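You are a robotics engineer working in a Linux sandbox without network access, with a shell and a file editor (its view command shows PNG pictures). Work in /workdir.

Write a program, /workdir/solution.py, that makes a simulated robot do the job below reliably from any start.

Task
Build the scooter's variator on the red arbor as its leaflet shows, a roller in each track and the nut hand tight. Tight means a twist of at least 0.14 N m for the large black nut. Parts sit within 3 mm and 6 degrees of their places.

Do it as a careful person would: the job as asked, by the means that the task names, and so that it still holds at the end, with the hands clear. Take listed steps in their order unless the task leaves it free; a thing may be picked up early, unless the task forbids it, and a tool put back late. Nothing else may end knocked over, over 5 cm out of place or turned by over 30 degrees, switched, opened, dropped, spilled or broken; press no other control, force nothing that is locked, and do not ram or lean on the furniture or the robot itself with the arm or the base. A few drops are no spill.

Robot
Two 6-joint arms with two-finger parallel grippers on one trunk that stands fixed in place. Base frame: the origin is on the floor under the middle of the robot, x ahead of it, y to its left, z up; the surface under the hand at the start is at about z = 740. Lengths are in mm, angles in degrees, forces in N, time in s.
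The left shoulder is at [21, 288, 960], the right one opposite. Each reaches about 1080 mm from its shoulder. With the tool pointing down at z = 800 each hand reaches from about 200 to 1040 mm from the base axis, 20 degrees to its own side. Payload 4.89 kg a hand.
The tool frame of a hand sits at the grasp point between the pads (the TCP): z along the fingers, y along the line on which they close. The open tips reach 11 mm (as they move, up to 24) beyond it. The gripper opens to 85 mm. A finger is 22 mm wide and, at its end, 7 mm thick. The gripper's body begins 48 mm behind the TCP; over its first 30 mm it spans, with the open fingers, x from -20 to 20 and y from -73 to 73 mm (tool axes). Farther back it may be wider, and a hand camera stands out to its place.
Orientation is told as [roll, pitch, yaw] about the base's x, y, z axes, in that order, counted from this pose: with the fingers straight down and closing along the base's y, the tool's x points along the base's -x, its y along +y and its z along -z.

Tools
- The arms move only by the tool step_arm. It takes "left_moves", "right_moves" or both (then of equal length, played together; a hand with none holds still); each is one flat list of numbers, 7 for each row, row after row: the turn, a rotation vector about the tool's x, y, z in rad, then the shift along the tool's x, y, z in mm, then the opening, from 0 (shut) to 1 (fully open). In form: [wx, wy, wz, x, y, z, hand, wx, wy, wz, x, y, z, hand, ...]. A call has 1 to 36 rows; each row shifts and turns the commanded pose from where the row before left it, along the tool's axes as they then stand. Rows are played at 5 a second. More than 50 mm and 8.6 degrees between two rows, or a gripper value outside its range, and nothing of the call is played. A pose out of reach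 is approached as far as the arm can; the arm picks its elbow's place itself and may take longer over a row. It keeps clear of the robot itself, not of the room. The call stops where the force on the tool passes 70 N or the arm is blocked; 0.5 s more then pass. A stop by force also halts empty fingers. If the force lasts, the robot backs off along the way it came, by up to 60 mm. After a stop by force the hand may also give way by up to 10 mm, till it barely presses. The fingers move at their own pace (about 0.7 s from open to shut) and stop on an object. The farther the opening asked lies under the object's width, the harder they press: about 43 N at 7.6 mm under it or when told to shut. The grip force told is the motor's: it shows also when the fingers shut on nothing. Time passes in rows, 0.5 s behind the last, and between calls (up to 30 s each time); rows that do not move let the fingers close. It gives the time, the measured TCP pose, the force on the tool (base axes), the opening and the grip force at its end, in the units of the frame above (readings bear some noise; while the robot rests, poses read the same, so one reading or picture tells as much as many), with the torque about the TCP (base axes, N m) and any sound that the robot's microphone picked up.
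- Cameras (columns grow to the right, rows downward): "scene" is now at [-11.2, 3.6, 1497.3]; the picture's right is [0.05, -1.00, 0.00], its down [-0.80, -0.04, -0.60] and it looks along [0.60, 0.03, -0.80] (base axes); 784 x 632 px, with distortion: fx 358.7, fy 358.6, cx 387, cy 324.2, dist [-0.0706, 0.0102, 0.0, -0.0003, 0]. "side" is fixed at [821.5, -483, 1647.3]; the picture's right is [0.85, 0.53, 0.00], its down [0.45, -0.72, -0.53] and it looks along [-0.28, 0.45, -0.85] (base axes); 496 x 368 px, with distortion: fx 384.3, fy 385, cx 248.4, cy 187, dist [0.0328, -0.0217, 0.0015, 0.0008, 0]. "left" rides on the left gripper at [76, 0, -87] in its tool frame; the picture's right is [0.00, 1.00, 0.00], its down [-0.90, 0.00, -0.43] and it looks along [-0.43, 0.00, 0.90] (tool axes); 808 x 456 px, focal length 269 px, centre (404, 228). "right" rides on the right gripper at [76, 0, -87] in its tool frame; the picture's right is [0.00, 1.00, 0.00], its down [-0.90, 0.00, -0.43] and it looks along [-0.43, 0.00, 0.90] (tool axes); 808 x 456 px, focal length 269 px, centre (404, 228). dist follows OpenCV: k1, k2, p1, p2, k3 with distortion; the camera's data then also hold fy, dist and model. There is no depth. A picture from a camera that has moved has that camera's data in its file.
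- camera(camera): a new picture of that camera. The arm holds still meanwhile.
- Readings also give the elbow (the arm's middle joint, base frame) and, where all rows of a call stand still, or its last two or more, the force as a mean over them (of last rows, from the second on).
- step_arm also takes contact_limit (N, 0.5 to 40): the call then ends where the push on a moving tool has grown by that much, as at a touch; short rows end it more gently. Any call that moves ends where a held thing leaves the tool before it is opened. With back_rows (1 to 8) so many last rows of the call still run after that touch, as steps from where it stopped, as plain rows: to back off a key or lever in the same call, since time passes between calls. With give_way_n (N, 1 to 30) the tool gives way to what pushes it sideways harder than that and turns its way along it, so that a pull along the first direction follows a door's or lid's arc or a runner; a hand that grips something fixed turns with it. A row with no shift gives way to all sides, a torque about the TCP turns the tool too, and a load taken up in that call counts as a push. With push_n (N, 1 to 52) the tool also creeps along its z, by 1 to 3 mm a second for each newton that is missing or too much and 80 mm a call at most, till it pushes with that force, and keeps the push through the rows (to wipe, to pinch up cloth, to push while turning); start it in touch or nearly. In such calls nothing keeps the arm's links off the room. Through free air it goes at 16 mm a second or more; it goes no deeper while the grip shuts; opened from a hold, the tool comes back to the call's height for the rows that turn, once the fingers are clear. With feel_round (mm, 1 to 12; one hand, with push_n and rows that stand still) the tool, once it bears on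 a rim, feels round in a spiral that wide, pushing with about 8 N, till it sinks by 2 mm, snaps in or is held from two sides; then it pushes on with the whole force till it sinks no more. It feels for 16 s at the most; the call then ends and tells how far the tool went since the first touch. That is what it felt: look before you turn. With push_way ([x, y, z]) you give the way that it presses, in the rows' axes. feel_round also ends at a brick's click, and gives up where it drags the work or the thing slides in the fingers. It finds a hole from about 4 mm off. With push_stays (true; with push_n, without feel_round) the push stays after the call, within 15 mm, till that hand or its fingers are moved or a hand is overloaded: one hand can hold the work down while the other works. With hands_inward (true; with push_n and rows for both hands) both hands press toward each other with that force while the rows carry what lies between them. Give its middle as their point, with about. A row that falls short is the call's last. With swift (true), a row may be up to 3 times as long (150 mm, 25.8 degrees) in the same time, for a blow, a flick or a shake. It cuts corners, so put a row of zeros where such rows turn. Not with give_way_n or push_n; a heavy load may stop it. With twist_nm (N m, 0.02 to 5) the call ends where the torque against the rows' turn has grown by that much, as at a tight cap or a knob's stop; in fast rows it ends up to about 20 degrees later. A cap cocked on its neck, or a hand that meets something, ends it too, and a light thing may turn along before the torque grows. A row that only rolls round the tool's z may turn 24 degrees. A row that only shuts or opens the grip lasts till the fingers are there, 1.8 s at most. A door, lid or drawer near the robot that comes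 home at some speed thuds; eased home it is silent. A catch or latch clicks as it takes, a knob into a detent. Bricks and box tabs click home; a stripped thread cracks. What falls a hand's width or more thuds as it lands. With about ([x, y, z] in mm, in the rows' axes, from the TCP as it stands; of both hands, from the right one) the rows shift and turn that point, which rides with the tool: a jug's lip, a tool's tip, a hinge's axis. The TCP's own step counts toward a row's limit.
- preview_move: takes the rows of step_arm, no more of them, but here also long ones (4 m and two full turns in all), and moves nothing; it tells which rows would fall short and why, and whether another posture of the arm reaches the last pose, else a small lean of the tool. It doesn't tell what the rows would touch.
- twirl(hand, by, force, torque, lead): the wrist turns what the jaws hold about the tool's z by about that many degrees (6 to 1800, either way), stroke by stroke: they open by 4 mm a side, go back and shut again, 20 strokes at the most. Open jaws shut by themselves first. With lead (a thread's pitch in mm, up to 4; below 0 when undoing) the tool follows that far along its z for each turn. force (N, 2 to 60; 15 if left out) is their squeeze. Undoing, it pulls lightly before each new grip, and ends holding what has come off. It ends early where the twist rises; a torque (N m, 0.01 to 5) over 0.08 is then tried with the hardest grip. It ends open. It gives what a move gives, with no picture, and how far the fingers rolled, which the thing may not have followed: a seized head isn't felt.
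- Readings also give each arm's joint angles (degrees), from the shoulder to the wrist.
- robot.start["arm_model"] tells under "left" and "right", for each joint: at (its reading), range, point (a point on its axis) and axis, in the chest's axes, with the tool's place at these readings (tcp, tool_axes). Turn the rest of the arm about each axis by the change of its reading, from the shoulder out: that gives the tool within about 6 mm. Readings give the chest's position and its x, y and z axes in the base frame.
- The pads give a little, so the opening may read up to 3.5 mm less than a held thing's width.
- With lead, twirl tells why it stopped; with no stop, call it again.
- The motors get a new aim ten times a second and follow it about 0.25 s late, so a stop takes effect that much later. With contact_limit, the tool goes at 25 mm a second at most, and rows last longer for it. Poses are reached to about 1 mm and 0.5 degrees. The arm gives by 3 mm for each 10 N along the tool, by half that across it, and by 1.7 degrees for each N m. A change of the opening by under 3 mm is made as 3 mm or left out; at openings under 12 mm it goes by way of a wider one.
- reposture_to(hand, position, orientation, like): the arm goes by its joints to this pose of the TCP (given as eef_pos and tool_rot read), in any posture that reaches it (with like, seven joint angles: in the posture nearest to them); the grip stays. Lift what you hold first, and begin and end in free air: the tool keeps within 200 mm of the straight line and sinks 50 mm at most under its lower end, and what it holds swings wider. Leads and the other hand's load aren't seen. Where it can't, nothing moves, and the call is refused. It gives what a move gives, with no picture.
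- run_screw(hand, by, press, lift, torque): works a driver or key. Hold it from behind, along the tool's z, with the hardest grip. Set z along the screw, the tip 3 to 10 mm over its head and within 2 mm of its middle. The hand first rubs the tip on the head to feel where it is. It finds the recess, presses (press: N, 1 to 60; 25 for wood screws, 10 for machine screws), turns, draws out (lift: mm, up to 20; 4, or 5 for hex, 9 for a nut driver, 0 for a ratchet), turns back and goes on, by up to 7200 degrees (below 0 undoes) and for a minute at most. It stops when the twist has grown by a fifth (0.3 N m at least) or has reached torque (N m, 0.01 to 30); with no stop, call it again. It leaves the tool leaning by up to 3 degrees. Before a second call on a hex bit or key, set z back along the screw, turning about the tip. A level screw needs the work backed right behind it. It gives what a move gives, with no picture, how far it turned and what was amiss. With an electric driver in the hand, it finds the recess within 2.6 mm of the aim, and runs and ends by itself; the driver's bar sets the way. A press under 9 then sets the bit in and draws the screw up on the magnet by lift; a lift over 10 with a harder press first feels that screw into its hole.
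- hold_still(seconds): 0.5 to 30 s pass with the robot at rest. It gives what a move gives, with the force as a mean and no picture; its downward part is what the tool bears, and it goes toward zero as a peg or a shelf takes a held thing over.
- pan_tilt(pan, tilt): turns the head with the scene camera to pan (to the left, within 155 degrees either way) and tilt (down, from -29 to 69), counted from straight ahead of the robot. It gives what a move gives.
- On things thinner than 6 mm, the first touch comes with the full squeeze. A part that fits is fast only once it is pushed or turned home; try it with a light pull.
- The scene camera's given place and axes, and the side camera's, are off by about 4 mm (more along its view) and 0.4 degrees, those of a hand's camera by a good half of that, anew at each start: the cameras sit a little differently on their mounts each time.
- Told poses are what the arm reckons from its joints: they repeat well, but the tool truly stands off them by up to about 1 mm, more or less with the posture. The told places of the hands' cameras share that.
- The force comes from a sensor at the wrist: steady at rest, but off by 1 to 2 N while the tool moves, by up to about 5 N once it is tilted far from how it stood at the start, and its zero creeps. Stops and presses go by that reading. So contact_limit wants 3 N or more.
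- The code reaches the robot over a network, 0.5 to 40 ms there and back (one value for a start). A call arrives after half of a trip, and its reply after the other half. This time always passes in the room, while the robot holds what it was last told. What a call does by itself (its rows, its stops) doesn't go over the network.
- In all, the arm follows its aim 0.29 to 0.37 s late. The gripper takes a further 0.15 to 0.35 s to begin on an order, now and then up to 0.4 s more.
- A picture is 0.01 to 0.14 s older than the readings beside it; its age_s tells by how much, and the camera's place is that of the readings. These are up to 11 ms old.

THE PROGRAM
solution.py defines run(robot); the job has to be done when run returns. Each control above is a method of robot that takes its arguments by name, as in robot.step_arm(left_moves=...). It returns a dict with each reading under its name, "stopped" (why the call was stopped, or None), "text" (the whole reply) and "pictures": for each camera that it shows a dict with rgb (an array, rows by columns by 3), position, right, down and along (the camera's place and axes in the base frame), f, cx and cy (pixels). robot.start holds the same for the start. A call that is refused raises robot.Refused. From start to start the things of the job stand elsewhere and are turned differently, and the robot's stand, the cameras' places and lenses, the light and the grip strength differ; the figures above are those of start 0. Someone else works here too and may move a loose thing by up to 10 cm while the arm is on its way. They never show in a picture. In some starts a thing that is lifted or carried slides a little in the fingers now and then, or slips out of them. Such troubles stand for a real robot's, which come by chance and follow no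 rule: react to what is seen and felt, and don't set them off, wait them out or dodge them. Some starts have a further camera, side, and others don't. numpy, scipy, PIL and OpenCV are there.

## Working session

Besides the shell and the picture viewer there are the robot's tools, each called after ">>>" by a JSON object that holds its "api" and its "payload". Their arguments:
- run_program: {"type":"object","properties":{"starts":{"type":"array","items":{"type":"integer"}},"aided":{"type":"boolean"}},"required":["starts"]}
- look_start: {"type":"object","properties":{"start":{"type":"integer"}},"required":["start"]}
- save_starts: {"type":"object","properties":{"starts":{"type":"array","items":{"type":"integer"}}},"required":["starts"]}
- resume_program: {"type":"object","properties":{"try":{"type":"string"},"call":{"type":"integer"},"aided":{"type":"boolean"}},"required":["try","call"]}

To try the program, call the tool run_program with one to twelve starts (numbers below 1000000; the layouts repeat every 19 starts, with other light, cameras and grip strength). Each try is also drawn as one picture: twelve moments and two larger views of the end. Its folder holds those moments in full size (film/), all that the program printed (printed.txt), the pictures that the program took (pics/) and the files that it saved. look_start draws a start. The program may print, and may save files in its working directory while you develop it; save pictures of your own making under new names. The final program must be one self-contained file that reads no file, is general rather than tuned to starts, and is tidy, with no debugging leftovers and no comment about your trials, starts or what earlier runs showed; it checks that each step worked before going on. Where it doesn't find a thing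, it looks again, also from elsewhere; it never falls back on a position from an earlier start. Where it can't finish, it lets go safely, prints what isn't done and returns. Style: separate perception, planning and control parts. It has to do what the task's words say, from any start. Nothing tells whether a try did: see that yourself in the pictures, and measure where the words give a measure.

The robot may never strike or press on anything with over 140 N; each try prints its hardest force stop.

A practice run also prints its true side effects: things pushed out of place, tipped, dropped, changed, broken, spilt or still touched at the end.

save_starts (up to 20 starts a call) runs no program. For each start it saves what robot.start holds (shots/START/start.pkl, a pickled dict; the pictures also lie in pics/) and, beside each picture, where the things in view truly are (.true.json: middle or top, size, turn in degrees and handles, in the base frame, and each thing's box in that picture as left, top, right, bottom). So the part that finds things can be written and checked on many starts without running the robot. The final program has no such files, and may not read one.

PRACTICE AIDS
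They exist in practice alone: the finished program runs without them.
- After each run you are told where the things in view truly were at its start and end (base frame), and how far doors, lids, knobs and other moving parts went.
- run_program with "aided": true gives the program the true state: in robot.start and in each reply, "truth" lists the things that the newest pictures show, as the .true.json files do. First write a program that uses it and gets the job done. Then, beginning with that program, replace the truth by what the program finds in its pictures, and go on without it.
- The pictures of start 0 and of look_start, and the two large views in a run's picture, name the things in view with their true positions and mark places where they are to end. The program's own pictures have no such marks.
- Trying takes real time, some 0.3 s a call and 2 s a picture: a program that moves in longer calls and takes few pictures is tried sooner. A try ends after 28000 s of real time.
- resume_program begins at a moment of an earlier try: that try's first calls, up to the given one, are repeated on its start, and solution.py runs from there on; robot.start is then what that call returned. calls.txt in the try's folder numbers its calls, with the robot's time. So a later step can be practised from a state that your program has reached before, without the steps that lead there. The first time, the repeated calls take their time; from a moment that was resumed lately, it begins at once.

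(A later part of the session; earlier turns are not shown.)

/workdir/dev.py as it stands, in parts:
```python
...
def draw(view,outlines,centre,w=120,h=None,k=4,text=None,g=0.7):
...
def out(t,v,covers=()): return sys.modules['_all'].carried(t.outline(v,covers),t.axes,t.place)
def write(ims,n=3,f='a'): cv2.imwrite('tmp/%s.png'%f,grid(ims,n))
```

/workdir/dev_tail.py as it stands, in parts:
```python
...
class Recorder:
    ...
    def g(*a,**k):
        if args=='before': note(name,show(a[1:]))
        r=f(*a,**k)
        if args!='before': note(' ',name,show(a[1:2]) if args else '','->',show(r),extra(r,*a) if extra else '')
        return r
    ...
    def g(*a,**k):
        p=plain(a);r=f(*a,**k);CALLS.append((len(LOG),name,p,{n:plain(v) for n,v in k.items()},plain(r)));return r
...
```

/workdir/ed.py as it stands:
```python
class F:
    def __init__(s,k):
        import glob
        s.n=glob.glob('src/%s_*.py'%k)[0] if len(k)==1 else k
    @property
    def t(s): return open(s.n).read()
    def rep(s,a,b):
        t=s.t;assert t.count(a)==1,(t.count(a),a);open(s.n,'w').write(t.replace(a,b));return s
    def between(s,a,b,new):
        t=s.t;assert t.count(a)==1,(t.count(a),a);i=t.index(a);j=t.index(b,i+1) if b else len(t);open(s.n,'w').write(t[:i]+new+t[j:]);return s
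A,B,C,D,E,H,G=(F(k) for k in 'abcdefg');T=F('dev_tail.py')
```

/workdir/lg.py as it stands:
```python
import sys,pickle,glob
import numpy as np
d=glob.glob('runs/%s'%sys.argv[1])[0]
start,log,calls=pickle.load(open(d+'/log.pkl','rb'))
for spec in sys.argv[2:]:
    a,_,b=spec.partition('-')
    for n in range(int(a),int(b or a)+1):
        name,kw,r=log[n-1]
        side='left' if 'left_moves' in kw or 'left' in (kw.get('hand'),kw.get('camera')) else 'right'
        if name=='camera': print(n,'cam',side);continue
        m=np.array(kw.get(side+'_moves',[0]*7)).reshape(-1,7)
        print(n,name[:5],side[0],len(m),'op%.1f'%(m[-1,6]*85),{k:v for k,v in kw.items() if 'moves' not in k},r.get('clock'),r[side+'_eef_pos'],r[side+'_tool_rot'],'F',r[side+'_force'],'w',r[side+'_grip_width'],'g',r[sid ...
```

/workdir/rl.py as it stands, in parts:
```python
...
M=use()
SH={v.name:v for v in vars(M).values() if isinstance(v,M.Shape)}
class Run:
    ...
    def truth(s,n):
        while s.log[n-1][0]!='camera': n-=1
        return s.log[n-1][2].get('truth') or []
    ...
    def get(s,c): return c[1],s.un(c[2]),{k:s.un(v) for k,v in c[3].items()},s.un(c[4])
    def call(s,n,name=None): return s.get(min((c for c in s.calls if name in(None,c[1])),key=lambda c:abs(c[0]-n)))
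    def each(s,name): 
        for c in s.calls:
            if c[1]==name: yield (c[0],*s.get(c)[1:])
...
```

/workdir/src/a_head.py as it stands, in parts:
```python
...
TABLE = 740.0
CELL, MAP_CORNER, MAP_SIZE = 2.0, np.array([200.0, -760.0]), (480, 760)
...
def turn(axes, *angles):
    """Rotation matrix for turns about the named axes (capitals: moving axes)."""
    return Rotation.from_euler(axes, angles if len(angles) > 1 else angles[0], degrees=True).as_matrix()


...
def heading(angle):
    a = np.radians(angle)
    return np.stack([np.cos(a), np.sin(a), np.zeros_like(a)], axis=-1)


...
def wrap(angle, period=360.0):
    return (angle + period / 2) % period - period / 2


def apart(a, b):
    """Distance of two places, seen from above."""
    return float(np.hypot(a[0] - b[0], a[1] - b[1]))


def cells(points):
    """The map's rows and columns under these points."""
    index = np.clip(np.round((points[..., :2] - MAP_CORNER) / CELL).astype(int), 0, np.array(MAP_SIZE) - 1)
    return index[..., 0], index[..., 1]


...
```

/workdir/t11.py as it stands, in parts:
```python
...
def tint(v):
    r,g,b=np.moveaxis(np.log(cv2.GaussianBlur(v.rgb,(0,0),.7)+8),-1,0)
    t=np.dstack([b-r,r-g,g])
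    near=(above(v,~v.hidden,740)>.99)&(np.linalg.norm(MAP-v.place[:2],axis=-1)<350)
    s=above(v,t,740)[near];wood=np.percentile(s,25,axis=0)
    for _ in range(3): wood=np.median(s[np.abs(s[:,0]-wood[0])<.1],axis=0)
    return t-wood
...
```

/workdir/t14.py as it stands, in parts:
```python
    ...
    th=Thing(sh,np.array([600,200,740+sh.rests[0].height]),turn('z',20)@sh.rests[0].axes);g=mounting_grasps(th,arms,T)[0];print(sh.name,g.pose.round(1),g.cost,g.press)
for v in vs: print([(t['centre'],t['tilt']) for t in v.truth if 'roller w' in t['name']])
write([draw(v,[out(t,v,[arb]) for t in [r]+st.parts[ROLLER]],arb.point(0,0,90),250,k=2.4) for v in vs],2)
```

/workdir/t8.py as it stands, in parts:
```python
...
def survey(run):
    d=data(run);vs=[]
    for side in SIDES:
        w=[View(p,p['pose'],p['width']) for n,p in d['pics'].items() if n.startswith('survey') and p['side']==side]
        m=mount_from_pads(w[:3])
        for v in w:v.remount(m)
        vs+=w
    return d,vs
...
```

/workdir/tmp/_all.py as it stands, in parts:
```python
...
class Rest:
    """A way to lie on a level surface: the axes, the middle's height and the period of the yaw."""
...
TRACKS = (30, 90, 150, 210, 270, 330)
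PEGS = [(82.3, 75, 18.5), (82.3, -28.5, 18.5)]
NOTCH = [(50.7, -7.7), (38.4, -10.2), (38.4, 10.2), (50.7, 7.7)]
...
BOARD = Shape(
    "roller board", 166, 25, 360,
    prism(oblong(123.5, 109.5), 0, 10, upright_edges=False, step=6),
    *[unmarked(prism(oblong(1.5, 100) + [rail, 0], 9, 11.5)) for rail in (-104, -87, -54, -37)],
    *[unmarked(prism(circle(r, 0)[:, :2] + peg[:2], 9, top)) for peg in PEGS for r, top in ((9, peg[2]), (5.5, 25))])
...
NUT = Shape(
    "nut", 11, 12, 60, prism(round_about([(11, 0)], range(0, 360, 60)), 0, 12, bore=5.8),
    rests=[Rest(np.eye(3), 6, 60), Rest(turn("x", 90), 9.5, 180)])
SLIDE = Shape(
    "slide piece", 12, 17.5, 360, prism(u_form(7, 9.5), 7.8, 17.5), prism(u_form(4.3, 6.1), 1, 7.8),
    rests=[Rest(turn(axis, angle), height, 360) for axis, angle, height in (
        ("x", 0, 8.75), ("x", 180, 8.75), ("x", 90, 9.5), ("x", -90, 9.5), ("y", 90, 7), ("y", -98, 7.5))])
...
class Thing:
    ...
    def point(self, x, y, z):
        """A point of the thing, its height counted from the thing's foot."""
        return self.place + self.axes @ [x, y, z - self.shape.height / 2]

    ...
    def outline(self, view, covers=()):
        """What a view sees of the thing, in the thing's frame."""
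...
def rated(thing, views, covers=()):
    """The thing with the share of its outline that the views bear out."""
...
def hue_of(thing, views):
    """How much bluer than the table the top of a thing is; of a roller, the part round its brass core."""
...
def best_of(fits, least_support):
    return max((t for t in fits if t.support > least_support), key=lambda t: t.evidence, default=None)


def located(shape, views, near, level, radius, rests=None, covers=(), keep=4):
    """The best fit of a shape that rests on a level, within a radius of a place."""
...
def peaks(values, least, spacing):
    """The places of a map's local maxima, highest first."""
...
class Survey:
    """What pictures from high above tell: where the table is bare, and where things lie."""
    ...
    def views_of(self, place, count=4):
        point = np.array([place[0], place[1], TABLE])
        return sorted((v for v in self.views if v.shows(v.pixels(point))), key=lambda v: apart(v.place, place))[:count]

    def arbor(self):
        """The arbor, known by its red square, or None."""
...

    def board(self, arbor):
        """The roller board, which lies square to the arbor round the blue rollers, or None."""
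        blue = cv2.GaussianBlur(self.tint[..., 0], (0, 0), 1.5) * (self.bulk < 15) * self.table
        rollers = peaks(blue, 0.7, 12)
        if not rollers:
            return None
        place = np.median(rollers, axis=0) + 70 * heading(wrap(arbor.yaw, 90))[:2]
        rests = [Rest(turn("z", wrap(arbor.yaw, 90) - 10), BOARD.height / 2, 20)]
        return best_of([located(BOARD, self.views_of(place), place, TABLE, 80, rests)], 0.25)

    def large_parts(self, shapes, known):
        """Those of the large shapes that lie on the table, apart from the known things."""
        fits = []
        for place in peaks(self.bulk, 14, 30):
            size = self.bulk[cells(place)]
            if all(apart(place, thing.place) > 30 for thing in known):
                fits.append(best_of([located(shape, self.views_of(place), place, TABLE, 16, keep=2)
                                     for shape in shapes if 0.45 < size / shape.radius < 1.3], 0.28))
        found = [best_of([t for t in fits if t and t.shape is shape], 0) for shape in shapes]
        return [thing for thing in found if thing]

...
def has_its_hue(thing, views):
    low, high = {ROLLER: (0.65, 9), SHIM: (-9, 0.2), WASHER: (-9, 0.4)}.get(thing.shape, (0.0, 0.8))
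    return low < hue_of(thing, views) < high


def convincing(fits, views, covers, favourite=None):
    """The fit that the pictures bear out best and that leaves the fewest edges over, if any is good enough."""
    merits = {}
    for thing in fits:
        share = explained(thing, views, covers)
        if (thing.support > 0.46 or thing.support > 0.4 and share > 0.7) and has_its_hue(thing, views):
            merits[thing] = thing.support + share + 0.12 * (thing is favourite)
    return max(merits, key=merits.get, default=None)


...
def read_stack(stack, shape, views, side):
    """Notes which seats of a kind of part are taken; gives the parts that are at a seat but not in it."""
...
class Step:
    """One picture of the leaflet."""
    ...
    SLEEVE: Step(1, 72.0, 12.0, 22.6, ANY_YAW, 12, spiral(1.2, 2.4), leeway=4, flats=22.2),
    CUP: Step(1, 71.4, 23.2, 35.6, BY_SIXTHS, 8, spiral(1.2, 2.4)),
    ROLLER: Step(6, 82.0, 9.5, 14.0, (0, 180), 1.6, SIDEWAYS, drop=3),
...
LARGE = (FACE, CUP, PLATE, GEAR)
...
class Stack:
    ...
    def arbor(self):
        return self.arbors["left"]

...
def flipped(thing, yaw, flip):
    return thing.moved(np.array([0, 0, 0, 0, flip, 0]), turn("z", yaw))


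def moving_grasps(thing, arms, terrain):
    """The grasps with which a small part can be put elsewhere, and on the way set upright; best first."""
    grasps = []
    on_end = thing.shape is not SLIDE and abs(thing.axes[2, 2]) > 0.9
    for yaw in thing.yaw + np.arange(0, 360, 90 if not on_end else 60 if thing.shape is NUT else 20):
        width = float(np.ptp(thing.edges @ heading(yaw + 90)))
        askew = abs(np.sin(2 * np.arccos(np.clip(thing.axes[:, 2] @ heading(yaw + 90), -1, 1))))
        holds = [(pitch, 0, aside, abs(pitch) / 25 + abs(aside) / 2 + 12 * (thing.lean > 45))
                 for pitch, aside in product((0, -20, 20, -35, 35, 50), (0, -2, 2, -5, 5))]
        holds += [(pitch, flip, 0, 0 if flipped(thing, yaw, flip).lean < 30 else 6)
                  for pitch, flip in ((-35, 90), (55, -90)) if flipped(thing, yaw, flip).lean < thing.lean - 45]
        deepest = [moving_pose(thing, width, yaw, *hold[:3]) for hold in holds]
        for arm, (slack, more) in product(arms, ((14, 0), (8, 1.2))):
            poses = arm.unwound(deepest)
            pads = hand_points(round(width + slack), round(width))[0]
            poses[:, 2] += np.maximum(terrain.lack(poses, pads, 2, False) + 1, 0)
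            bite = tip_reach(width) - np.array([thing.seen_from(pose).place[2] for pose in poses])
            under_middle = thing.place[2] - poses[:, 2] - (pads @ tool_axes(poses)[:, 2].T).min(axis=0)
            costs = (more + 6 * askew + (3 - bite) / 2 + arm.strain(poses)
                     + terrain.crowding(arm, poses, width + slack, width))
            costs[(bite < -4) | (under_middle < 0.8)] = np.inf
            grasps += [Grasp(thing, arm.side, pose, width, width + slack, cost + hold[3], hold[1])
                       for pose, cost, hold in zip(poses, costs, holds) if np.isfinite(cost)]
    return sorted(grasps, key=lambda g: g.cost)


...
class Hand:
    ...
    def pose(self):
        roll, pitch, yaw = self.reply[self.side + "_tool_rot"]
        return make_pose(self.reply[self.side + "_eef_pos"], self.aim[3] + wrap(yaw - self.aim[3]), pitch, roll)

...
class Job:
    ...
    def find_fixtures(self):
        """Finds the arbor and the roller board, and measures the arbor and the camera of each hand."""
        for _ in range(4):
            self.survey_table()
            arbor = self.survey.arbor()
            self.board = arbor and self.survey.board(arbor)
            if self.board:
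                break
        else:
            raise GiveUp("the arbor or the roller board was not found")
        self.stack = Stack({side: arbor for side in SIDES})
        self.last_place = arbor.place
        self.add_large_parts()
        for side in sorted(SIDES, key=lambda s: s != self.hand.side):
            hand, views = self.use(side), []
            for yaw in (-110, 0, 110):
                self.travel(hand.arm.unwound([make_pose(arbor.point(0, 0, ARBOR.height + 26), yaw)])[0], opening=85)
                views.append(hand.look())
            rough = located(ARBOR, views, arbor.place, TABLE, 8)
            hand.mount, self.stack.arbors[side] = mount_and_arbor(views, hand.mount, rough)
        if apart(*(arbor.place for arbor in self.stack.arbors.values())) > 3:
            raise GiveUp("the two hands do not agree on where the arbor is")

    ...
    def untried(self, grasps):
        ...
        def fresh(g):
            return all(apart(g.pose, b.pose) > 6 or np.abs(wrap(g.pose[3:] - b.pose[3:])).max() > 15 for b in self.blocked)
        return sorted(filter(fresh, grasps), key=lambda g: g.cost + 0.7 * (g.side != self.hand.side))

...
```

```bash
cd /workdir && python - <<'EOF'
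from ed import *
C.rep('''PEGS = [''','''BEDS = [(x, y, 0) for x in (-95.5, -45.5) for y in (-70, 0, 70)]
PEGS = [''')
D.between('    def board(self, arbor):','    def large_parts(','''    def board(self, arbor):
        """The roller board, which lies square to the arbor and is known by its two rows of blue rollers; or None."""
        blue = np.clip(self.tint[..., 0], 0, 1)
        dots = np.clip(cv2.GaussianBlur(blue, (0, 0), 2.5) - cv2.GaussianBlur(blue, (0, 0), 8), 0, None)
        beds = np.array(BEDS) @ turn("z", wrap(arbor.yaw, 90)).T
        match = sum(ndimage.shift(dots, -bed[:2] / CELL, order=1) for bed in beds)
        rests = [Rest(turn("z", wrap(arbor.yaw, 90) - 4), BOARD.height / 2, 8)]
        return best_of([located(BOARD, self.views_of(place), place, TABLE, 12, rests)
                        for place in peaks(match, 1.5, 20)[:3] if self.views_of(place)], 0.35)

''')
EOF
cat > t21.py <<'EOF'
from rl import *
import sys
for d in sorted(sum((glob.glob('runs/%s*'%a) for a in sys.argv[1:]),[])):
    R=Run(d[5:])
    for n,a,k,res in R.each('Survey'):
        S=Survey(a[0]);ar=S.arbor();b=ar and S.board(ar)
        blue = np.clip(S.tint[..., 0], 0, 1)
        dots = np.clip(cv2.GaussianBlur(blue, (0, 0), 2.5) - cv2.GaussianBlur(blue, (0, 0), 8), 0, None)
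        beds = np.array(BEDS) @ turn("z", wrap(ar.yaw, 90)).T
        match = sum(ndimage.shift(dots, -bed[:2] / CELL, order=1) for bed in beds)
        sh=[t['centre'] for t in R.start.get('truth',[]) if 'shim' in t['name']]
        print(d[5:],'%.2f'%ar.support,b and (b.place.round(1),round(wrap(b.yaw-ar.yaw,90),1),round(b.support,2),sh and (b.point(*PEGS[0])-sh[0]).round(1)),[round(float(match[cells(p)]),2) for p in peaks(match,0.5,20)[:5]],['%.2f'%t.support for t in S.large_parts(LARGE,[ar,b])] if b else '')
        break
EOF
python t21.py 022 023 2>&1 | sed 's/np.float64//g;s/array//g'; for s in 10 7; do echo == $s; grep -v feel_down runs/023_start$s/trace.txt | cut -c1-210 | grep -v "<roller" | head -32 | tail -31; done
```

```text
022_start0 0.69 (([ 629.4, -253. ,  752.4]), (-4.3), 0.83, ([-1.6,  1.2, -0.5])) [3.08, 2.26, 2.25, 1.61, 1.6] ['0.82', '0.55', '0.68', '0.38']
022_start1 0.70 (([ 672.6, -305.9,  751.3]), (2.0), 0.74, ([ 1.4,  0.7, -2.7])) [3.46, 2.41, 2.39, 1.83, 1.75] ['0.80', '0.58', '0.68', '0.44']
022_start13 0.71 (([ 688.4, -270.8,  752.9]), (-0.0), 0.75, ([ 1.4, -1.4, -1.4])) [3.69, 2.53, 2.44, 1.89, 1.86] ['0.83', '0.61', '0.67', '0.50']
022_start2 0.68 (([ 647.6, -236.2,  753.6]), (-0.2), 0.85, ([-0.2,  0.3,  1. ])) [3.47, 2.34, 2.27, 1.78, 1.75] ['0.77', '0.59', '0.60', '0.42']
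022_start3 0.71 (([ 689.2, -287.5,  752.6]), (2.2), 0.73, ([ 2.1, -0.8, -1.8])) [3.4, 2.39, 2.31, 1.74, 1.73] ['0.77', '0.58', '0.64', '0.44']
022_start4 0.72 (([ 633.5, -246.9,  753.1]), (0.5), 0.83, ([-0.4,  0.3,  0.3])) [3.74, 2.51, 2.46, 1.89, 1.87] ['0.82', '0.60', '0.65', '0.45']
023_start10 0.67 (([ 676.5, -208.4,  752.4]), (0.3), 0.76, ([ 1.4,  2.2, -1.1])) [3.67, 2.47, 2.46, 1.88, 1.86] ['0.79', '0.56', '0.63', '0.44']
023_start11 0.70 (([ 692.9, -263.8,  752.1]), (5.2), 0.76, ([ 1.4,  0.3, -1.9])) [2.68, 2.08, 2.03, 1.42, 1.4] ['0.83', '0.58', '0.69', '0.46']
023_start14 0.68 (([ 723.4, -118.4,  752.2]), (0.3), 0.85, ([-1.1, -0.9, -1.1])) [3.67, 2.5, 2.45, 1.88, 1.84] ['0.81', '0.58', '0.64', '0.45']
023_start5 0.71 (([ 645.8, -237.6,  752.2]), (2.4), 0.88, ([-1.5, -1.5, -1.1])) [3.34, 2.31, 2.28, 1.71, 1.69] ['0.80', '0.57', '0.61', '0.37']
023_start6 0.74 (([ 614.9, -214.3,  752.6]), (-2.6), 0.81, ([ 2. ,  1.2, -0.5])) [3.46, 2.41, 2.38, 1.78, 1.73] ['0.83', '0.60', '0.69', '0.37']
023_start7 0.63 (([ 641. , -251.6,  753.6]), (0.1), 0.82, ([-1.3,  1. ,  0.5])) [3.72, 2.49, 2.47, 1.9, 1.88] ['0.65', '0.62', '0.63', '0.49']
023_start8 0.68 None [1.31, 1.3, 1.28, 1.11, 1.09] 
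023_start9 0.64 (([ 619.5, -227. ,  753.3]), (-0.0), 0.83, ([-1. , -1.5, -0.4])) [3.56, 2.4, 2.39, 1.8, 1.78] ['0.69', '0.57', '0.64', '0.40']
== 10
#59   find_fixtures  -> None [<arbor [616.8, 22.0, 811.1] y3.1 l0.0 s0.79> <arbor [616.8, 21.7, 810.6] y3.4 l0.0 s0.68> <board [693.4, -427.2, 752.1] y3.3 l0.4 s0.42> <face [736.1, 57.6, 758.5] y0.5 l0.2 s0.79 
#87   propped  -> None 
#87   examine [[771.2, -347.5]] -> None 
#93   propped  -> None 
#93   examine [[777.2, -450.9]] -> None 
#120   examine [[412.0, -22.0]] -> <piece [411.3, -25.6, 747.9] y-133.6 l0.1 s0.54 ~ide piece[0.3, 0.4, -1.1] y-133 t0> 
#127   propped  -> <washer [674.0, 66.6, 763.1] y-7.2 l60.9 s0.42> 
#127   examine [[674.0, 58.0]] -> <washer [674.0, 66.6, 763.1] y-7.2 l60.9 s0.42> 
#135   examine [[838.0, -210.0]] -> <piece [836.4, -211.7, 748.1] y178.2 l0.1 s0.62 ~ide piece[0.4, 0.3, -0.9] y177 t0> 
#143   examine [[908.0, -204.0]] -> <sleeve [901.5, -204.1, 754.5] y-0.0 l0.1 s0.60 ~ve sleeve[-0.5, -0.1, -0.5] y61 t0> 
#149   propped  -> <piece [726.1, -281.8, 757.6] y168.0 l0.8 s0.52 ~ide piece[0.1, 0.2, -1.4] y169 t0> 
#149   examine [[728.0, -280.0]] -> <piece [726.1, -281.8, 757.6] y168.0 l0.8 s0.52 ~ide piece[0.1, 0.2, -1.4] y169 t0> 
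#156   examine [[474.0, -222.0]] -> <nut [474.7, -224.4, 745.6] y42.2 l0.1 s0.67> 
#164   propped  -> None 
#164   examine [[642.0, 20.0]] -> None 
#172   propped  -> None 
#172   examine [[626.0, 46.0]] -> None 
#179   propped  -> None 
#179   examine [[630.0, 0.0]] -> None 
#186   propped  -> None 
#186   examine [[600.0, 40.0]] -> None 
#193   propped  -> None 
#193   examine [[766.0, -126.0]] -> None 
#201   propped  -> None 
#201   examine [[586.0, -534.0]] -> None 
#201 survey_table []
#248   propped  -> None 
#248   examine [[592.0, 26.0]] -> None 
#255   propped  -> None 
#255   examine [[754.0, -384.0]] -> None 
#262   propped  -> None 
== 7
#2 survey_table []
#59   find_fixtures  -> None [<arbor [599.1, 2.8, 811.5] y-4.5 l0.0 s0.78> <arbor [598.3, 3.1, 812.0] y-4.3 l0.0 s0.63> <board [641.0, -251.6, 753.7] y-4.3 l0.5 s0.83> <face [429.3, 72.5, 757.2] y-0.4 l0.2 s0.6
#66   examine [[728.7, -183.0]] -> <shim [730.4, -182.8, 760.2] y-3.7 l0.0 s0.68 ~pper shim[0.4, 1.2, 0.2] y-94 t0> 
#72   examine [[720.9, -286.2]] -> <washer [722.6, -285.7, 761.1] y-4.1 l0.0 s0.63 ~ld washer[0.6, 1.3, 1.1] y-94 t0> 
#106   examine [[730.0, -108.0]] -> <piece [731.2, -107.0, 749.0] y103.6 l0.0 s0.59 ~ide piece[0.2, 1.0, 0.0] y103 t0> 
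#114   examine [[576.0, 28.0]] -> <piece [576.2, 27.9, 759.2] y-89.9 l0.0 s0.54 ~ide piece[0.2, 0.9, 0.2] y-90 t0> 
#121   examine [[746.0, -14.0]] -> <piece [743.8, -15.2, 749.6] y133.6 l0.1 s0.61 ~ide piece[-0.2, 0.8, 0.6] y133 t0> 
#143   examine [[862.0, -256.0]] -> <nut [864.0, -256.5, 746.7] y7.1 l0.0 s0.54> 
#150   examine [[412.0, -226.0]] -> <sleeve [413.0, -228.9, 754.7] y-0.0 l0.2 s0.76 ~ve sleeve[-0.0, 1.1, -0.3] y70 t0> 
#150 do_step [face]
#158   examine [[576.2, 27.9, 759.2]] -> <piece [576.0, 27.6, 759.2] y-90.7 l0.0 s0.56 ~ide piece[-0.0, 0.6, 0.2] y-90 t0> 
#158 SETBACK there is no way to take the slide piece
#165   examine [[576.0, 27.6, 759.2]] -> <piece [576.1, 27.5, 759.2] y-91.0 l0.0 s0.57 ~ide piece[0.1, 0.5, 0.2] y-90 t0> 
#165 SETBACK there is no way to take the slide piece
#172   examine [[576.1, 27.5, 759.2]] -> <piece [576.2, 27.7, 759.3] y-90.2 l0.0 s0.56 ~ide piece[0.2, 0.7, 0.3] y-90 t0> 
#172 SETBACK there is no way to take the slide piece
#179   examine [[576.2, 27.7, 759.3]] -> <piece [576.2, 27.8, 759.3] y-90.1 l0.0 s0.54 ~ide piece[0.2, 0.8, 0.3] y-90 t0> 
#179 SETBACK there is no way to take the slide piece
#186   examine [[576.2, 27.8, 759.3]] -> <piece [575.9, 27.7, 759.2] y-90.7 l0.0 s0.54 ~ide piece[-0.1, 0.7, 0.2] y-90 t0> 
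#186 SETBACK there is no way to take the slide piece
#193   examine [[575.9, 27.7, 759.2]] -> <piece [576.0, 27.7, 759.2] y-90.3 l0.0 s0.55 ~ide piece[-0.0, 0.7, 0.2] y-90 t0> 
#193 SETBACK there is no way to take the slide piece
#200   examine [[576.0, 27.7, 759.2]] -> <piece [576.0, 27.7, 759.2] y-89.3 l0.0 s0.56 ~ide piece[-0.0, 0.7, 0.2] y-90 t0> 
#200 SETBACK there is no way to take the slide piece
#207   examine [[576.0, 27.7, 759.2]] -> <piece [576.0, 27.7, 759.1] y-89.8 l0.0 s0.53 ~ide piece[0.0, 0.7, 0.1] y-90 t0> 
#207 SETBACK there is no way to take the slide piece
#214   examine [[576.0, 27.7, 759.1]] -> <piece [576.0, 27.8, 759.3] y-90.0 l0.0 s0.55 ~ide piece[-0.0, 0.8, 0.3] y-90 t0> 
#214 SETBACK there is no way to take the slide piece
```

```bash
cd /workdir && awk '/do_step \[roller/{f=1} f' runs/023_start5/trace.txt | grep -v "feel_down.*> -\?0\.\|pinch.*True\|read_stack\|in_fingers" | cut -c1-200 | awk -F'[# ]' '$2>=440' | head -40; grep SETBACK -B3 runs/023_start6/trace.txt runs/023_start11/trace.txt | cut -c16-220 | grep -v "^--"; python - <<'EOF'
from rl import *
R=Run('023_start8')
for n,a,k,res in R.each('Survey'):
    S=Survey(a[0]);print([round(v.wood_hue,2) for v in a[0]])
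    im=np.clip(S.tint*[80,200,60]+128,0,255).astype(np.uint8)[::-1,::-1]
    v=S.views_of([520,-160])[0]
    cv2.imwrite('tmp/a.png',np.vstack([im[60:400],v.picture[::-1,::-1,::-1][:,:760]]));break
EOF
```

```text
#442   examine [[601.6, -234.2, 758.2]] -> <roller [601.7, -234.1, 758.5] y-2.3 l0.0 s0.70 ~er weight[-0.3, -0.1, -0.5] y-3 t90> 
#442 pick [{r [601.7, -234.1, 783.1, -2.3, 0.0] w14/28 c0.0 f0}]
#455   check_hold  -> [0.1 0.0] <roller [657.7, -27.1, 854.8] y-36.3 l0.1 s0.41 ~er weight[-0.3, 0.9, -1.2] y-36 t90>
#472   examine [[551.6, -231.9, 758.4]] -> <roller [551.7, -232.1, 758.1] y-3.1 l0.0 s0.69 ~er weight[-0.3, -0.1, -0.9] y-3 t90> 
#472 pick [{r [551.7, -232.1, 782.7, -3.1, 0.0] w14/28 c0.0 f0}]
#486   check_hold  -> [0.2 0.0] <roller [629.6, -40.9, 854.9] y82.7 l0.1 s0.69 ~er weight[-0.4, 0.1, -1.1] y81 t90>
#504   examine [[598.3, -304.2, 758.4]] -> <roller [598.4, -304.0, 758.7] y-2.6 l0.0 s0.70 ~er weight[-0.6, -0.0, -0.3] y-3 t90> 
#504 pick [{r [598.4, -304.0, 783.3, -2.6, 0.0] w14/28 c0.0 f0}]
#517   check_hold  -> [7.3 0.0] <roller [611.5, 5.8, 848.0] y143.1 l0.0 s0.75 ~er weight[1.5, -1.2, -8.0] y-40 t90>
#517 SETBACK the roller has slid in the fingers
#517 put_down []
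#534   propped  -> None 
#534   examine [[442.4, 21.9, 745.8]] -> None 
#534 SETBACK the roller is not where it was
#541   examine [[548.7, -302.0, 758.6]] -> <roller [548.3, -301.9, 758.9] y-2.6 l0.0 s0.73 ~er weight[-0.7, 0.1, -0.1] y-3 t90> 
#541 pick [{r [548.3, -301.9, 783.5, -2.6, 0.0] w14/28 c0.0 f0}]
#555   check_hold  -> [7.1 0.0] <roller [611.4, 6.5, 848.5] y143.1 l0.2 s0.82 ~er weight[1.4, -0.5, -6.5] y-33 t90>
#555 SETBACK the roller has slid in the fingers
#555 put_down []
#578   stray_on_stack  -> <roller [603.8, -19.9, 837.9] y25.6 l2.4 s0.46 ~er weight[-3.2, 2.1, 6.9] y-157 t90> 
#585   examine [[603.8, -19.9, 837.9]] -> <roller [606.9, -21.8, 831.0] y25.2 l0.0 s0.46 ~er weight[-0.1, 0.2, -0.0] y-157 t90> 
#585 SETBACK there is no way to take the roller
#591   examine [[606.9, -21.8, 831.0]] -> <roller [606.8, -21.7, 830.6] y-154.2 l2.5 s0.51 ~er weight[-0.2, 0.3, -0.4] y-157 t90> 
#591 SETBACK there is no way to take the roller
#597   examine [[606.8, -21.7, 830.6]] -> <roller [606.9, -21.8, 830.2] y-156.4 l3.9 s0.55 ~er weight[-0.1, 0.2, -0.8] y-157 t90> 
#597 SETBACK there is no way to take the roller
#603   examine [[606.9, -21.8, 830.2]] -> <roller [606.7, -21.3, 831.0] y-150.0 l5.1 s0.52 ~er weight[-0.3, 0.7, -0.0] y-157 t90> 
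#603 SETBACK there is no way to take the roller
#609   examine [[606.7, -21.3, 831.0]] -> <roller [606.7, -21.8, 829.8] y-161.0 l4.6 s0.55 ~er weight[-0.3, 0.2, -1.2] y-157 t90> 
#609 SETBACK there is no way to take the roller
#615   examine [[606.7, -21.8, 829.8]] -> <roller [606.9, -21.9, 830.6] y-158.3 l3.3 s0.55 ~er weight[-0.1, 0.1, -0.4] y-157 t90> 
#615 SETBACK there is no way to take the roller
#621   examine [[606.9, -21.9, 830.6]] -> <roller [606.9, -21.9, 830.5] y-155.7 l3.0 s0.55 ~er weight[-0.1, 0.1, -0.5] y-157 t90> 
#621 SETBACK there is no way to take the roller
#627   examine [[606.9, -21.9, 830.5]] -> <roller [606.8, -21.2, 831.2] y-148.5 l4.8 s0.51 ~er weight[-0.2, 0.8, 0.2] y-157 t90> 
#627 SETBACK there is no way to take the roller
#633   examine [[606.8, -21.2, 831.2]] -> <roller [607.0, -21.7, 830.9] y-148.0 l3.6 s0.50 ~er weight[-0.0, 0.3, -0.1] y-157 t90> 
#633 SETBACK there is no way to take the roller
#639   examine [[607.0, -21.7, 830.9]] -> <roller [607.6, -22.3, 828.6] y-154.8 l13.8 s0.64 ~er weight[0.6, -0.3, -2.4] y-157 t90> 
#639 SETBACK there is no way to take the roller
/trace.txt-#275 pick [{l [576.8, 410.3, 786.0, -13.0, 0.0] w36/46 c0.0 f0}]
/trace.txt-#282   feel_down [786.0] -> 0.8 [577.3, 410.4, 786.8, -12.7, -0.2, 0.0] F[0.5, -0.5, 1.1] w46.1
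/trace.txt-#283   pinch [35.6] -> False (35.6, 8.0, 0.0) w28.4 g1.1 F[-1.4, -2.8, 8.1]
/trace.txt:#285 SETBACK the fingers did not get hold of the roller cup

/trace.txt-#291 pick [{l [576.7, 411.2, 786.1, 47.2, -0.1] w36/46 c0.1 f0}]
/trace.txt-#297   feel_down [786.1] -> 0.7 [577.3, 411.4, 786.8, 47.6, -0.1, 0.0] F[0.1, 0.2, 0.2] w46.1
/trace.txt-#298   pinch [35.6] -> False (35.6, 8.0, 0.0) w28.4 g0.8 F[-1.1, -0.2, 7.6]
/trace.txt:#300 SETBACK the fingers did not get hold of the roller cup

/trace.txt-#306 pick [{l [577.0, 411.1, 786.1, -72.9, 0.2] w36/46 c0.4 f0}]
/trace.txt-#312   feel_down [786.1] -> 0.7 [577.4, 411.2, 786.8, -72.6, 0.1, 0.0] F[0.0, 0.2, 0.9] w46.1
/trace.txt-#313   pinch [35.6] -> False (35.6, 8.0, 0.0) w28.4 g0.5 F[-0.6, -0.7, 7.2]
/trace.txt:#315 SETBACK the fingers did not get hold of the roller cup

/trace.txt-#321 pick [{l [577.0, 411.2, 785.9, 107.1, -0.1] w36/46 c0.5 f0}]
/trace.txt-#329   feel_down [786.0] -> 0.9 [576.9, 410.9, 786.9, 107.2, -0.1, -0.1] F[0.6, -0.7, 0.0] w46.1
/trace.txt-#330   pinch [35.6] -> False (35.6, 8.0, 0.0) w28.8 g1.7 F[-0.4, -0.2, 7.5]
/trace.txt:#332 SETBACK the fingers did not get hold of the roller cup

1/trace.txt-#185   pinch [29.5] -> True 
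1/trace.txt-#187   in_fingers  -> <face [586.4, 146.1, 755.7] y99.4 l0.1 s0.79 ~lley face[-0.6, 0.1, -1.3] y147 t0> w28.8 in tool [0.4, -0.4, 35.9]
1/trace.txt-#189   STOP stopped in row 5 (left hand): the held thing left the tool; the commanded pose is now the measured one
1/trace.txt:#190 SETBACK the pulley face has slipped
[-0.36, -0.48, -0.52, -0.43, -0.44, -0.36, -0.28, -0.36, -0.38, -0.35, -0.36, -0.29]
```

View /workdir/tmp/a.png

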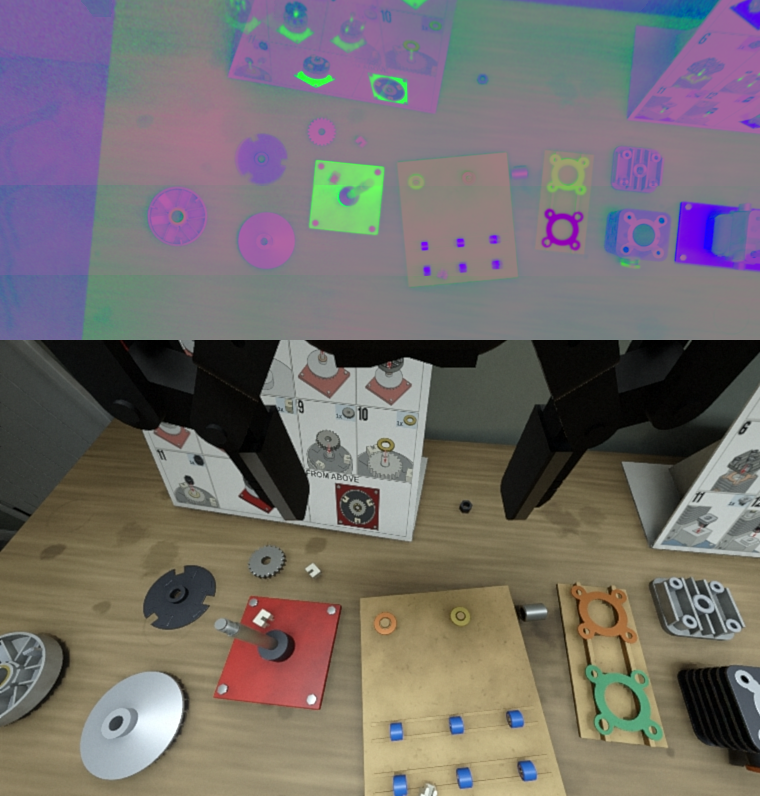

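```bash
cd /workdir && python - <<'EOF'
from ed import *
D.between('    def board(self, arbor):','    def large_parts(','''    def board(self):
        """The roller board, known by its two rows of blue rollers, or None."""
        blue = np.clip(self.tint[..., 0], 0, 1)
        dots = np.clip(cv2.GaussianBlur(blue, (0, 0), 2.5) - cv2.GaussianBlur(blue, (0, 0), 8), 0, None)
        yaws = np.arange(-32, 33, 2.0)
        match = np.array([sum(ndimage.shift(dots, -(turn("z", yaw) @ bed)[:2] / CELL, order=0) for bed in BEDS)
                          for yaw in yaws])
        fits = []
        for place in filter(self.views_of, peaks(match.max(axis=0), 1.5, 20)[:3]):
            rest = Rest(turn("z", yaws[match.argmax(axis=0)[cells(place)]] - 3), BOARD.height / 2, 6)
            fits.append(located(BOARD, self.views_of(place), place, TABLE, 12, [rest]))
        return best_of(fits, 0.5)

''')
G.rep("self.board = arbor and self.survey.board(arbor)\n            if self.board:","self.board = self.survey.board()\n            if arbor and self.board:")
D.rep("(thing.support > 0.46 or thing.support > 0.4 and share > 0.7) and has_its_hue(thing, views)","thing.support > (0.4 if thing.shape is SLIDE and share > 0.7 else 0.47) and has_its_hue(thing, views)")
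E.rep("CUP: Step(1, 71.4, 23.2,","CUP: Step(1, 71.4, 22.0,")
E.between('''    on_end = thing.shape is not SLIDE''','''        deepest = [''','''    period = 90 if thing.shape is SLIDE or abs(thing.axes[2, 2]) < 0.9 else 60 if thing.shape is NUT else 15
    for angle in range(0, 360, 15):
        yaw, square = thing.yaw + angle, angle % period == 0
        width = float(np.ptp(thing.edges @ heading(yaw + 90)))
        askew = abs(np.sin(2 * np.arccos(np.clip(thing.axes[:, 2] @ heading(yaw + 90), -1, 1)))) + (not square)
        holds = [(pitch, 0, aside, abs(pitch) / 25 + abs(aside) / 2 + 12 * (thing.lean > 45))
                 for pitch, aside in product((0, -20, 20, -35, 35, 50), (0, -2, 2, -5, 5, -8, 8) if square else (0, -3, 3))]
        holds += [(pitch, flip, 0, 0 if flipped(thing, yaw, flip).lean < 30 else 6) for pitch, flip in ((-35, 90), (55, -90))
                  if square and flipped(thing, yaw, flip).lean < thing.lean - 45]
''')
G.rep('''            return all(apart(g.pose, b.pose) > 6 or np.abs(wrap(g.pose[3:] - b.pose[3:])).max() > 15 for b in self.blocked)
''','''            return all(apart(g.pose, b.pose) > 6 or np.abs(wrap(g.pose[3:] - b.pose[3:])).max() > 16
                       or abs(g.width - b.width) > 2 for b in self.blocked)
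''')
EOF
sed -i 's/S.board(ar)/S.board()/' t21.py; python t21.py 023_start8 023_start11 2>&1 | sed 's/np.float64//g;s/array//g'
grep -H "has slipped\|has slid" runs/0*/trace.txt | cut -c6-100; awk -F'[# ]' '$2>=170 && $2<=192' runs/023_start11/trace.txt | cut -c1-200;  python lg.py 023_start11 181-190
python - <<'EOF'
from rl import *
R=Run('023_start5');ims=[]
for n in (517,555):
    _,(t,v,v0),k,res=R.call(n,'still_in_fingers')
    print(len(t.outline(v)),rated(t,[v]).support,len(res.outline(v)),res.support)
    ims+=[draw(v,[],t.place,100,k=3),draw(v,[out(t,v)],t.place,100,k=3),draw(v,[out(res,v)],t.place,100,k=3)]
write(ims,3)
EOF
```

```text
023_start11 0.70 (([ 692.9, -263.8,  752.1]), (5.2), 0.76, ([ 1.4,  0.3, -1.8])) [2.68, 2.08, 2.03, 1.42, 1.4] ['0.83', '0.58', '0.69', '0.46']
023_start8 0.68 (([ 599.9, -156.1,  752.6]), (11.1), 0.83, ([ 1. ,  0.1, -1.3])) [1.31, 1.3, 1.28, 1.11, 1.09] ['0.81', '0.57', '0.60', '0.48']
019_start0/trace.txt:#439 SETBACK the roller has slid in the fingers
019_start0/trace.txt:#700 SETBACK the slide piece has slid in the fingers
019_start1/trace.txt:#647 SETBACK the roller has slid in the fingers
019_start1/trace.txt:#680 SETBACK the roller has slid in the fingers
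019_start1/trace.txt:#911 SETBACK the roller has slid in the fingers
019_start1/trace.txt:#942 SETBACK the roller has slid in the fingers
019_start1/trace.txt:#973 SETBACK the roller has slid in the fingers
019_start13/trace.txt:#385 SETBACK the roller has slid in the fingers
019_start13/trace.txt:#416 SETBACK the roller has slid in the fingers
022_start0/trace.txt:#213 SETBACK the pulley face has slipped
022_start1/trace.txt:#188 SETBACK the pulley face has slipped
023_start11/trace.txt:#190 SETBACK the pulley face has slipped
023_start5/trace.txt:#358 SETBACK the roller has slid in the fingers
023_start5/trace.txt:#517 SETBACK the roller has slid in the fingers
023_start5/trace.txt:#555 SETBACK the roller has slid in the fingers
#177   examine [[585.6, 145.8, 756.4]] -> <face [586.4, 146.7, 755.6] y0.4 l0.1 s0.86 ~lley face[-0.6, -0.3, -1.4] y143 t0> 
#177 pick [{l [586.5, 146.7, 790.3, -10.5, 0.1] w30/44 c0.0 f0}]
#184   feel_down [790.4] -> 0.2 [586.6, 146.7, 790.6, -10.5, -0.1, -0.1] F[-0.2, -0.1, 0.9] w44.0
#185   pinch [29.5] -> True 
#187   in_fingers  -> <face [586.4, 146.1, 755.7] y99.4 l0.1 s0.79 ~lley face[-0.6, 0.1, -1.3] y147 t0> w28.8 in tool [0.4, -0.4, 35.9]
#189   STOP stopped in row 5 (left hand): the held thing left the tool; the commanded pose is now the measured one
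#190 SETBACK the pulley face has slipped
181 cam left
182 step_ l 1 op43.5 {} 274.9 [585.5, 146.5, 832.9] [-0.1, -0.1, -10.5] F [-0.6, -0.1, -0.1] w 44.0 g 0.1  
183 step_ l 1 op43.5 {} 275.8 [586.5, 146.5, 832.9] [-0.1, -0.1, -10.5] F [-0.6, -0.2, 0.1] w 44.0 g 0.1  
184 step_ l 14 op43.5 {'contact_limit': 4.5} 279.2 [586.6, 146.7, 790.6] [-0.1, -0.1, -10.5] F [-0.2, -0.1, 0.9] w 44.0 g 0.0  
185 step_ l 3 op21.5 {} 280.9 [586.8, 146.5, 791.6] [-0.1, -0.1, -10.6] F [-0.8, -0.4, 2.7] w 28.8 g 23.9  
186 step_ l 1 op21.5 {} 281.8 [586.8, 146.5, 791.6] [-0.1, -0.1, -10.6] F [-0.7, 0.3, 3.7] w 28.8 g 23.8  
187 cam left
188 step_ l 2 op21.5 {} 283.0 [586.5, 146.6, 810.4] [-0.1, -0.1, -10.6] F [-0.5, 0.0, -2.3] w 28.8 g 24.3  
189 step_ l 13 op21.5 {} 284.4 [596.8, 125.4, 893.8] [-0.1, -0.3, -12.1] F [-0.5, 0.1, -0.4] w 21.6 g 0.1 stopped in row 5 (left hand): the held thing left the tool; the commanded pose is now the  
190 step_ l 3 op21.5 {} 285.7 [596.8, 125.2, 893.8] [-0.2, -0.3, -12.1] F [-0.6, 0.0, -0.3] w 21.6 g 0.0  
17 0.4835294117647059 22 0.7465240641711229
17 0.5929411764705883 21 0.8248366013071896
```

View /workdir/tmp/a.png

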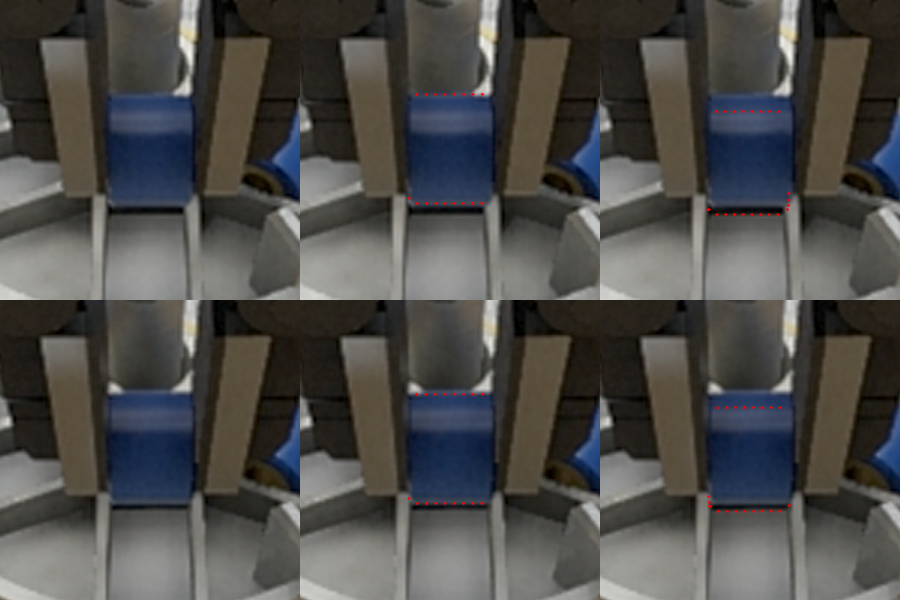

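```bash
cd /workdir && cat > t22.py <<'EOF'
# seat reading statistics against truth
from rl import *
import sys
want=SH[sys.argv[1]];key={'roller':'roller w','slide piece':'slide'}[want.name]
_s=M.sought;got=[]
def sp(t,*a,**k):
    r=_s(t,*a,**k)
    if t.shape is want: got.append((t,r))
    return r
M.sought=sp
full=[];empty=[]
for d in sorted(sum((glob.glob('runs/%s*'%a) for a in sys.argv[2:]),[])):
    R=Run(d[5:])
    for c in R.calls:
        if c[1]!='read_stack' or c[2][1][1]!=want.name: continue
        _,(st,shape,vs,side),k,res=R.get(c);got.clear();M.read_stack(st,shape,vs,side)
        tr=[np.array(t['centre']) for v in vs for t in R.truth(v.n) if key in t['name']]
        for seat,t in got:
            p=min(tr,key=lambda p:np.linalg.norm(p-seat.place),default=np.zeros(3))
            (full if np.linalg.norm(p-seat.place)<8 else empty).append((round(t.support,2),round(hue_of(t,vs),2),round(hue_of(seat,vs),2),round(t.place[2]-seat.place[2],1),round(t.lean,1),round(float(np.linalg.norm(t.place-p)),1),d[6:8]+'_'+d[14:],c[0]))
P=lambda l:' '.join(str(tuple(float(x) if not isinstance(x,(str,int)) else x for x in r)).replace(' ','') for r in l)
print(len(full),len(empty),'median',np.median([f[:6] for f in full],axis=0))
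print('full low support',P(sorted(full)[:5]));print('full low hue',P(sorted(full,key=lambda f:f[2])[:3]))
print('full dz',P(sorted(full,key=lambda f:-abs(f[3]))[:5]));print('full lean',P(sorted(full,key=lambda f:-f[4])[:3]))
print('empty high support',P(sorted(empty)[-4:]));print('empty high hue',P(sorted(empty,key=lambda f:f[2])[-3:]))
EOF
(time python t22.py roller 023_start5 023_start6 023_start8 022_start0 022_start3) 2>&1 | grep -v "^$\|user\|sys" & python t22.py "slide piece" 022 023 > tmp/o.txt; wait; cat tmp/o.txt
```

```text
106 86 median [ 0.55  1.73  1.73 -0.3   0.8   0.8 ]
full low support (0.46,1.85,1.84,-0.3,0.1,0.7,'23_6',555) (0.47,1.75,1.76,-0.1,0.6,0.7,'22_0',535) (0.47,1.77,1.77,-0.4,1.0,1.1,'22_0',535) (0.47,1.79,1.78,0.1,0.6,0.5,'23_5',466) (0.47,1.79,1.8,-0.3,0.1,0.9,'23_5',566)
full low hue (0.61,1.41,1.26,-1.6,1.4,1.7,'22_3',331) (0.51,1.39,1.27,-1.6,0.3,2.3,'22_3',426) (0.54,1.34,1.28,-0.5,0.5,0.7,'22_3',362)
full dz (0.55,1.65,1.53,-2.0,0.2,2.2,'23_6',494) (0.57,1.67,1.65,-1.8,1.4,2.0,'23_6',555) (0.61,1.41,1.26,-1.6,1.4,1.7,'22_3',331) (0.51,1.39,1.27,-1.6,0.3,2.3,'22_3',426) (0.57,1.69,1.63,-1.6,1.1,2.0,'23_6',494)
full lean (0.59,1.68,1.64,-0.1,3.0,0.9,'23_5',528) (0.59,1.78,1.8,-0.8,2.8,0.8,'23_8',580) (0.61,1.54,1.54,-0.6,2.5,1.3,'22_0',535)
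empty high support (0.5,0.44,0.43,1.2,2.6,33.1,'22_3',395) (0.5,0.52,0.52,1.5,3.0,26.6,'23_6',396) (0.51,0.54,0.54,1.2,1.9,32.2,'23_6',524) (0.52,0.44,0.44,1.6,3.1,30.7,'22_3',362)
empty high hue (0.47,0.54,0.54,2.3,2.1,48.1,'23_6',428) (0.47,0.54,0.54,2.7,1.6,33.3,'23_6',494) (0.51,0.54,0.54,1.2,1.9,32.2,'23_6',524)
real	1m2.646s
57 30 median [0.63 0.33 0.33 0.3  1.3  1.1 ]
full low support (0.36,0.33,0.33,0.3,1.7,2.3,'22_4',776) (0.51,0.28,0.28,0.3,1.9,0.7,'23_8',747) (0.52,0.27,0.27,0.5,2.6,1.1,'22_0',703) (0.53,0.34,0.34,0.3,0.7,1.5,'22_2',612) (0.54,0.25,0.24,0.4,2.5,0.6,'22_0',670)
full low hue (0.57,0.21,0.21,0.3,1.6,1.3,'22_0',703) (0.66,0.23,0.23,-0.1,0.8,1.8,'23_11',727) (0.64,0.23,0.23,-0.3,0.6,2.0,'23_11',760)
full dz (0.64,0.3,0.3,1.2,0.8,1.0,'22_3',617) (0.62,0.3,0.3,1.0,1.2,0.3,'22_3',617) (0.62,0.3,0.3,0.9,1.2,1.1,'22_3',583) (0.59,0.33,0.33,0.8,1.3,1.2,'22_2',648) (0.55,0.29,0.29,0.8,1.1,1.2,'22_2',648)
full lean (0.67,0.34,0.33,0.1,2.8,1.1,'22_0',630) (0.68,0.29,0.3,0.3,2.6,1.1,'22_0',703) (0.52,0.27,0.27,0.5,2.6,1.1,'22_0',703)
empty high support (0.31,0.45,0.47,0.3,1.0,77.0,'23_9',570) (0.32,0.35,0.35,-0.0,3.1,77.8,'22_2',600) (0.32,0.4,0.42,-0.9,1.3,75.9,'23_8',692) (0.33,0.31,0.34,-0.1,3.6,78.4,'22_2',648)
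empty high hue (0.25,0.51,0.53,0.8,2.5,78.5,'23_6',621) (0.28,0.52,0.54,0.3,2.6,77.8,'23_6',621) (0.25,0.51,0.54,-0.2,1.9,76.8,'23_6',655)
```

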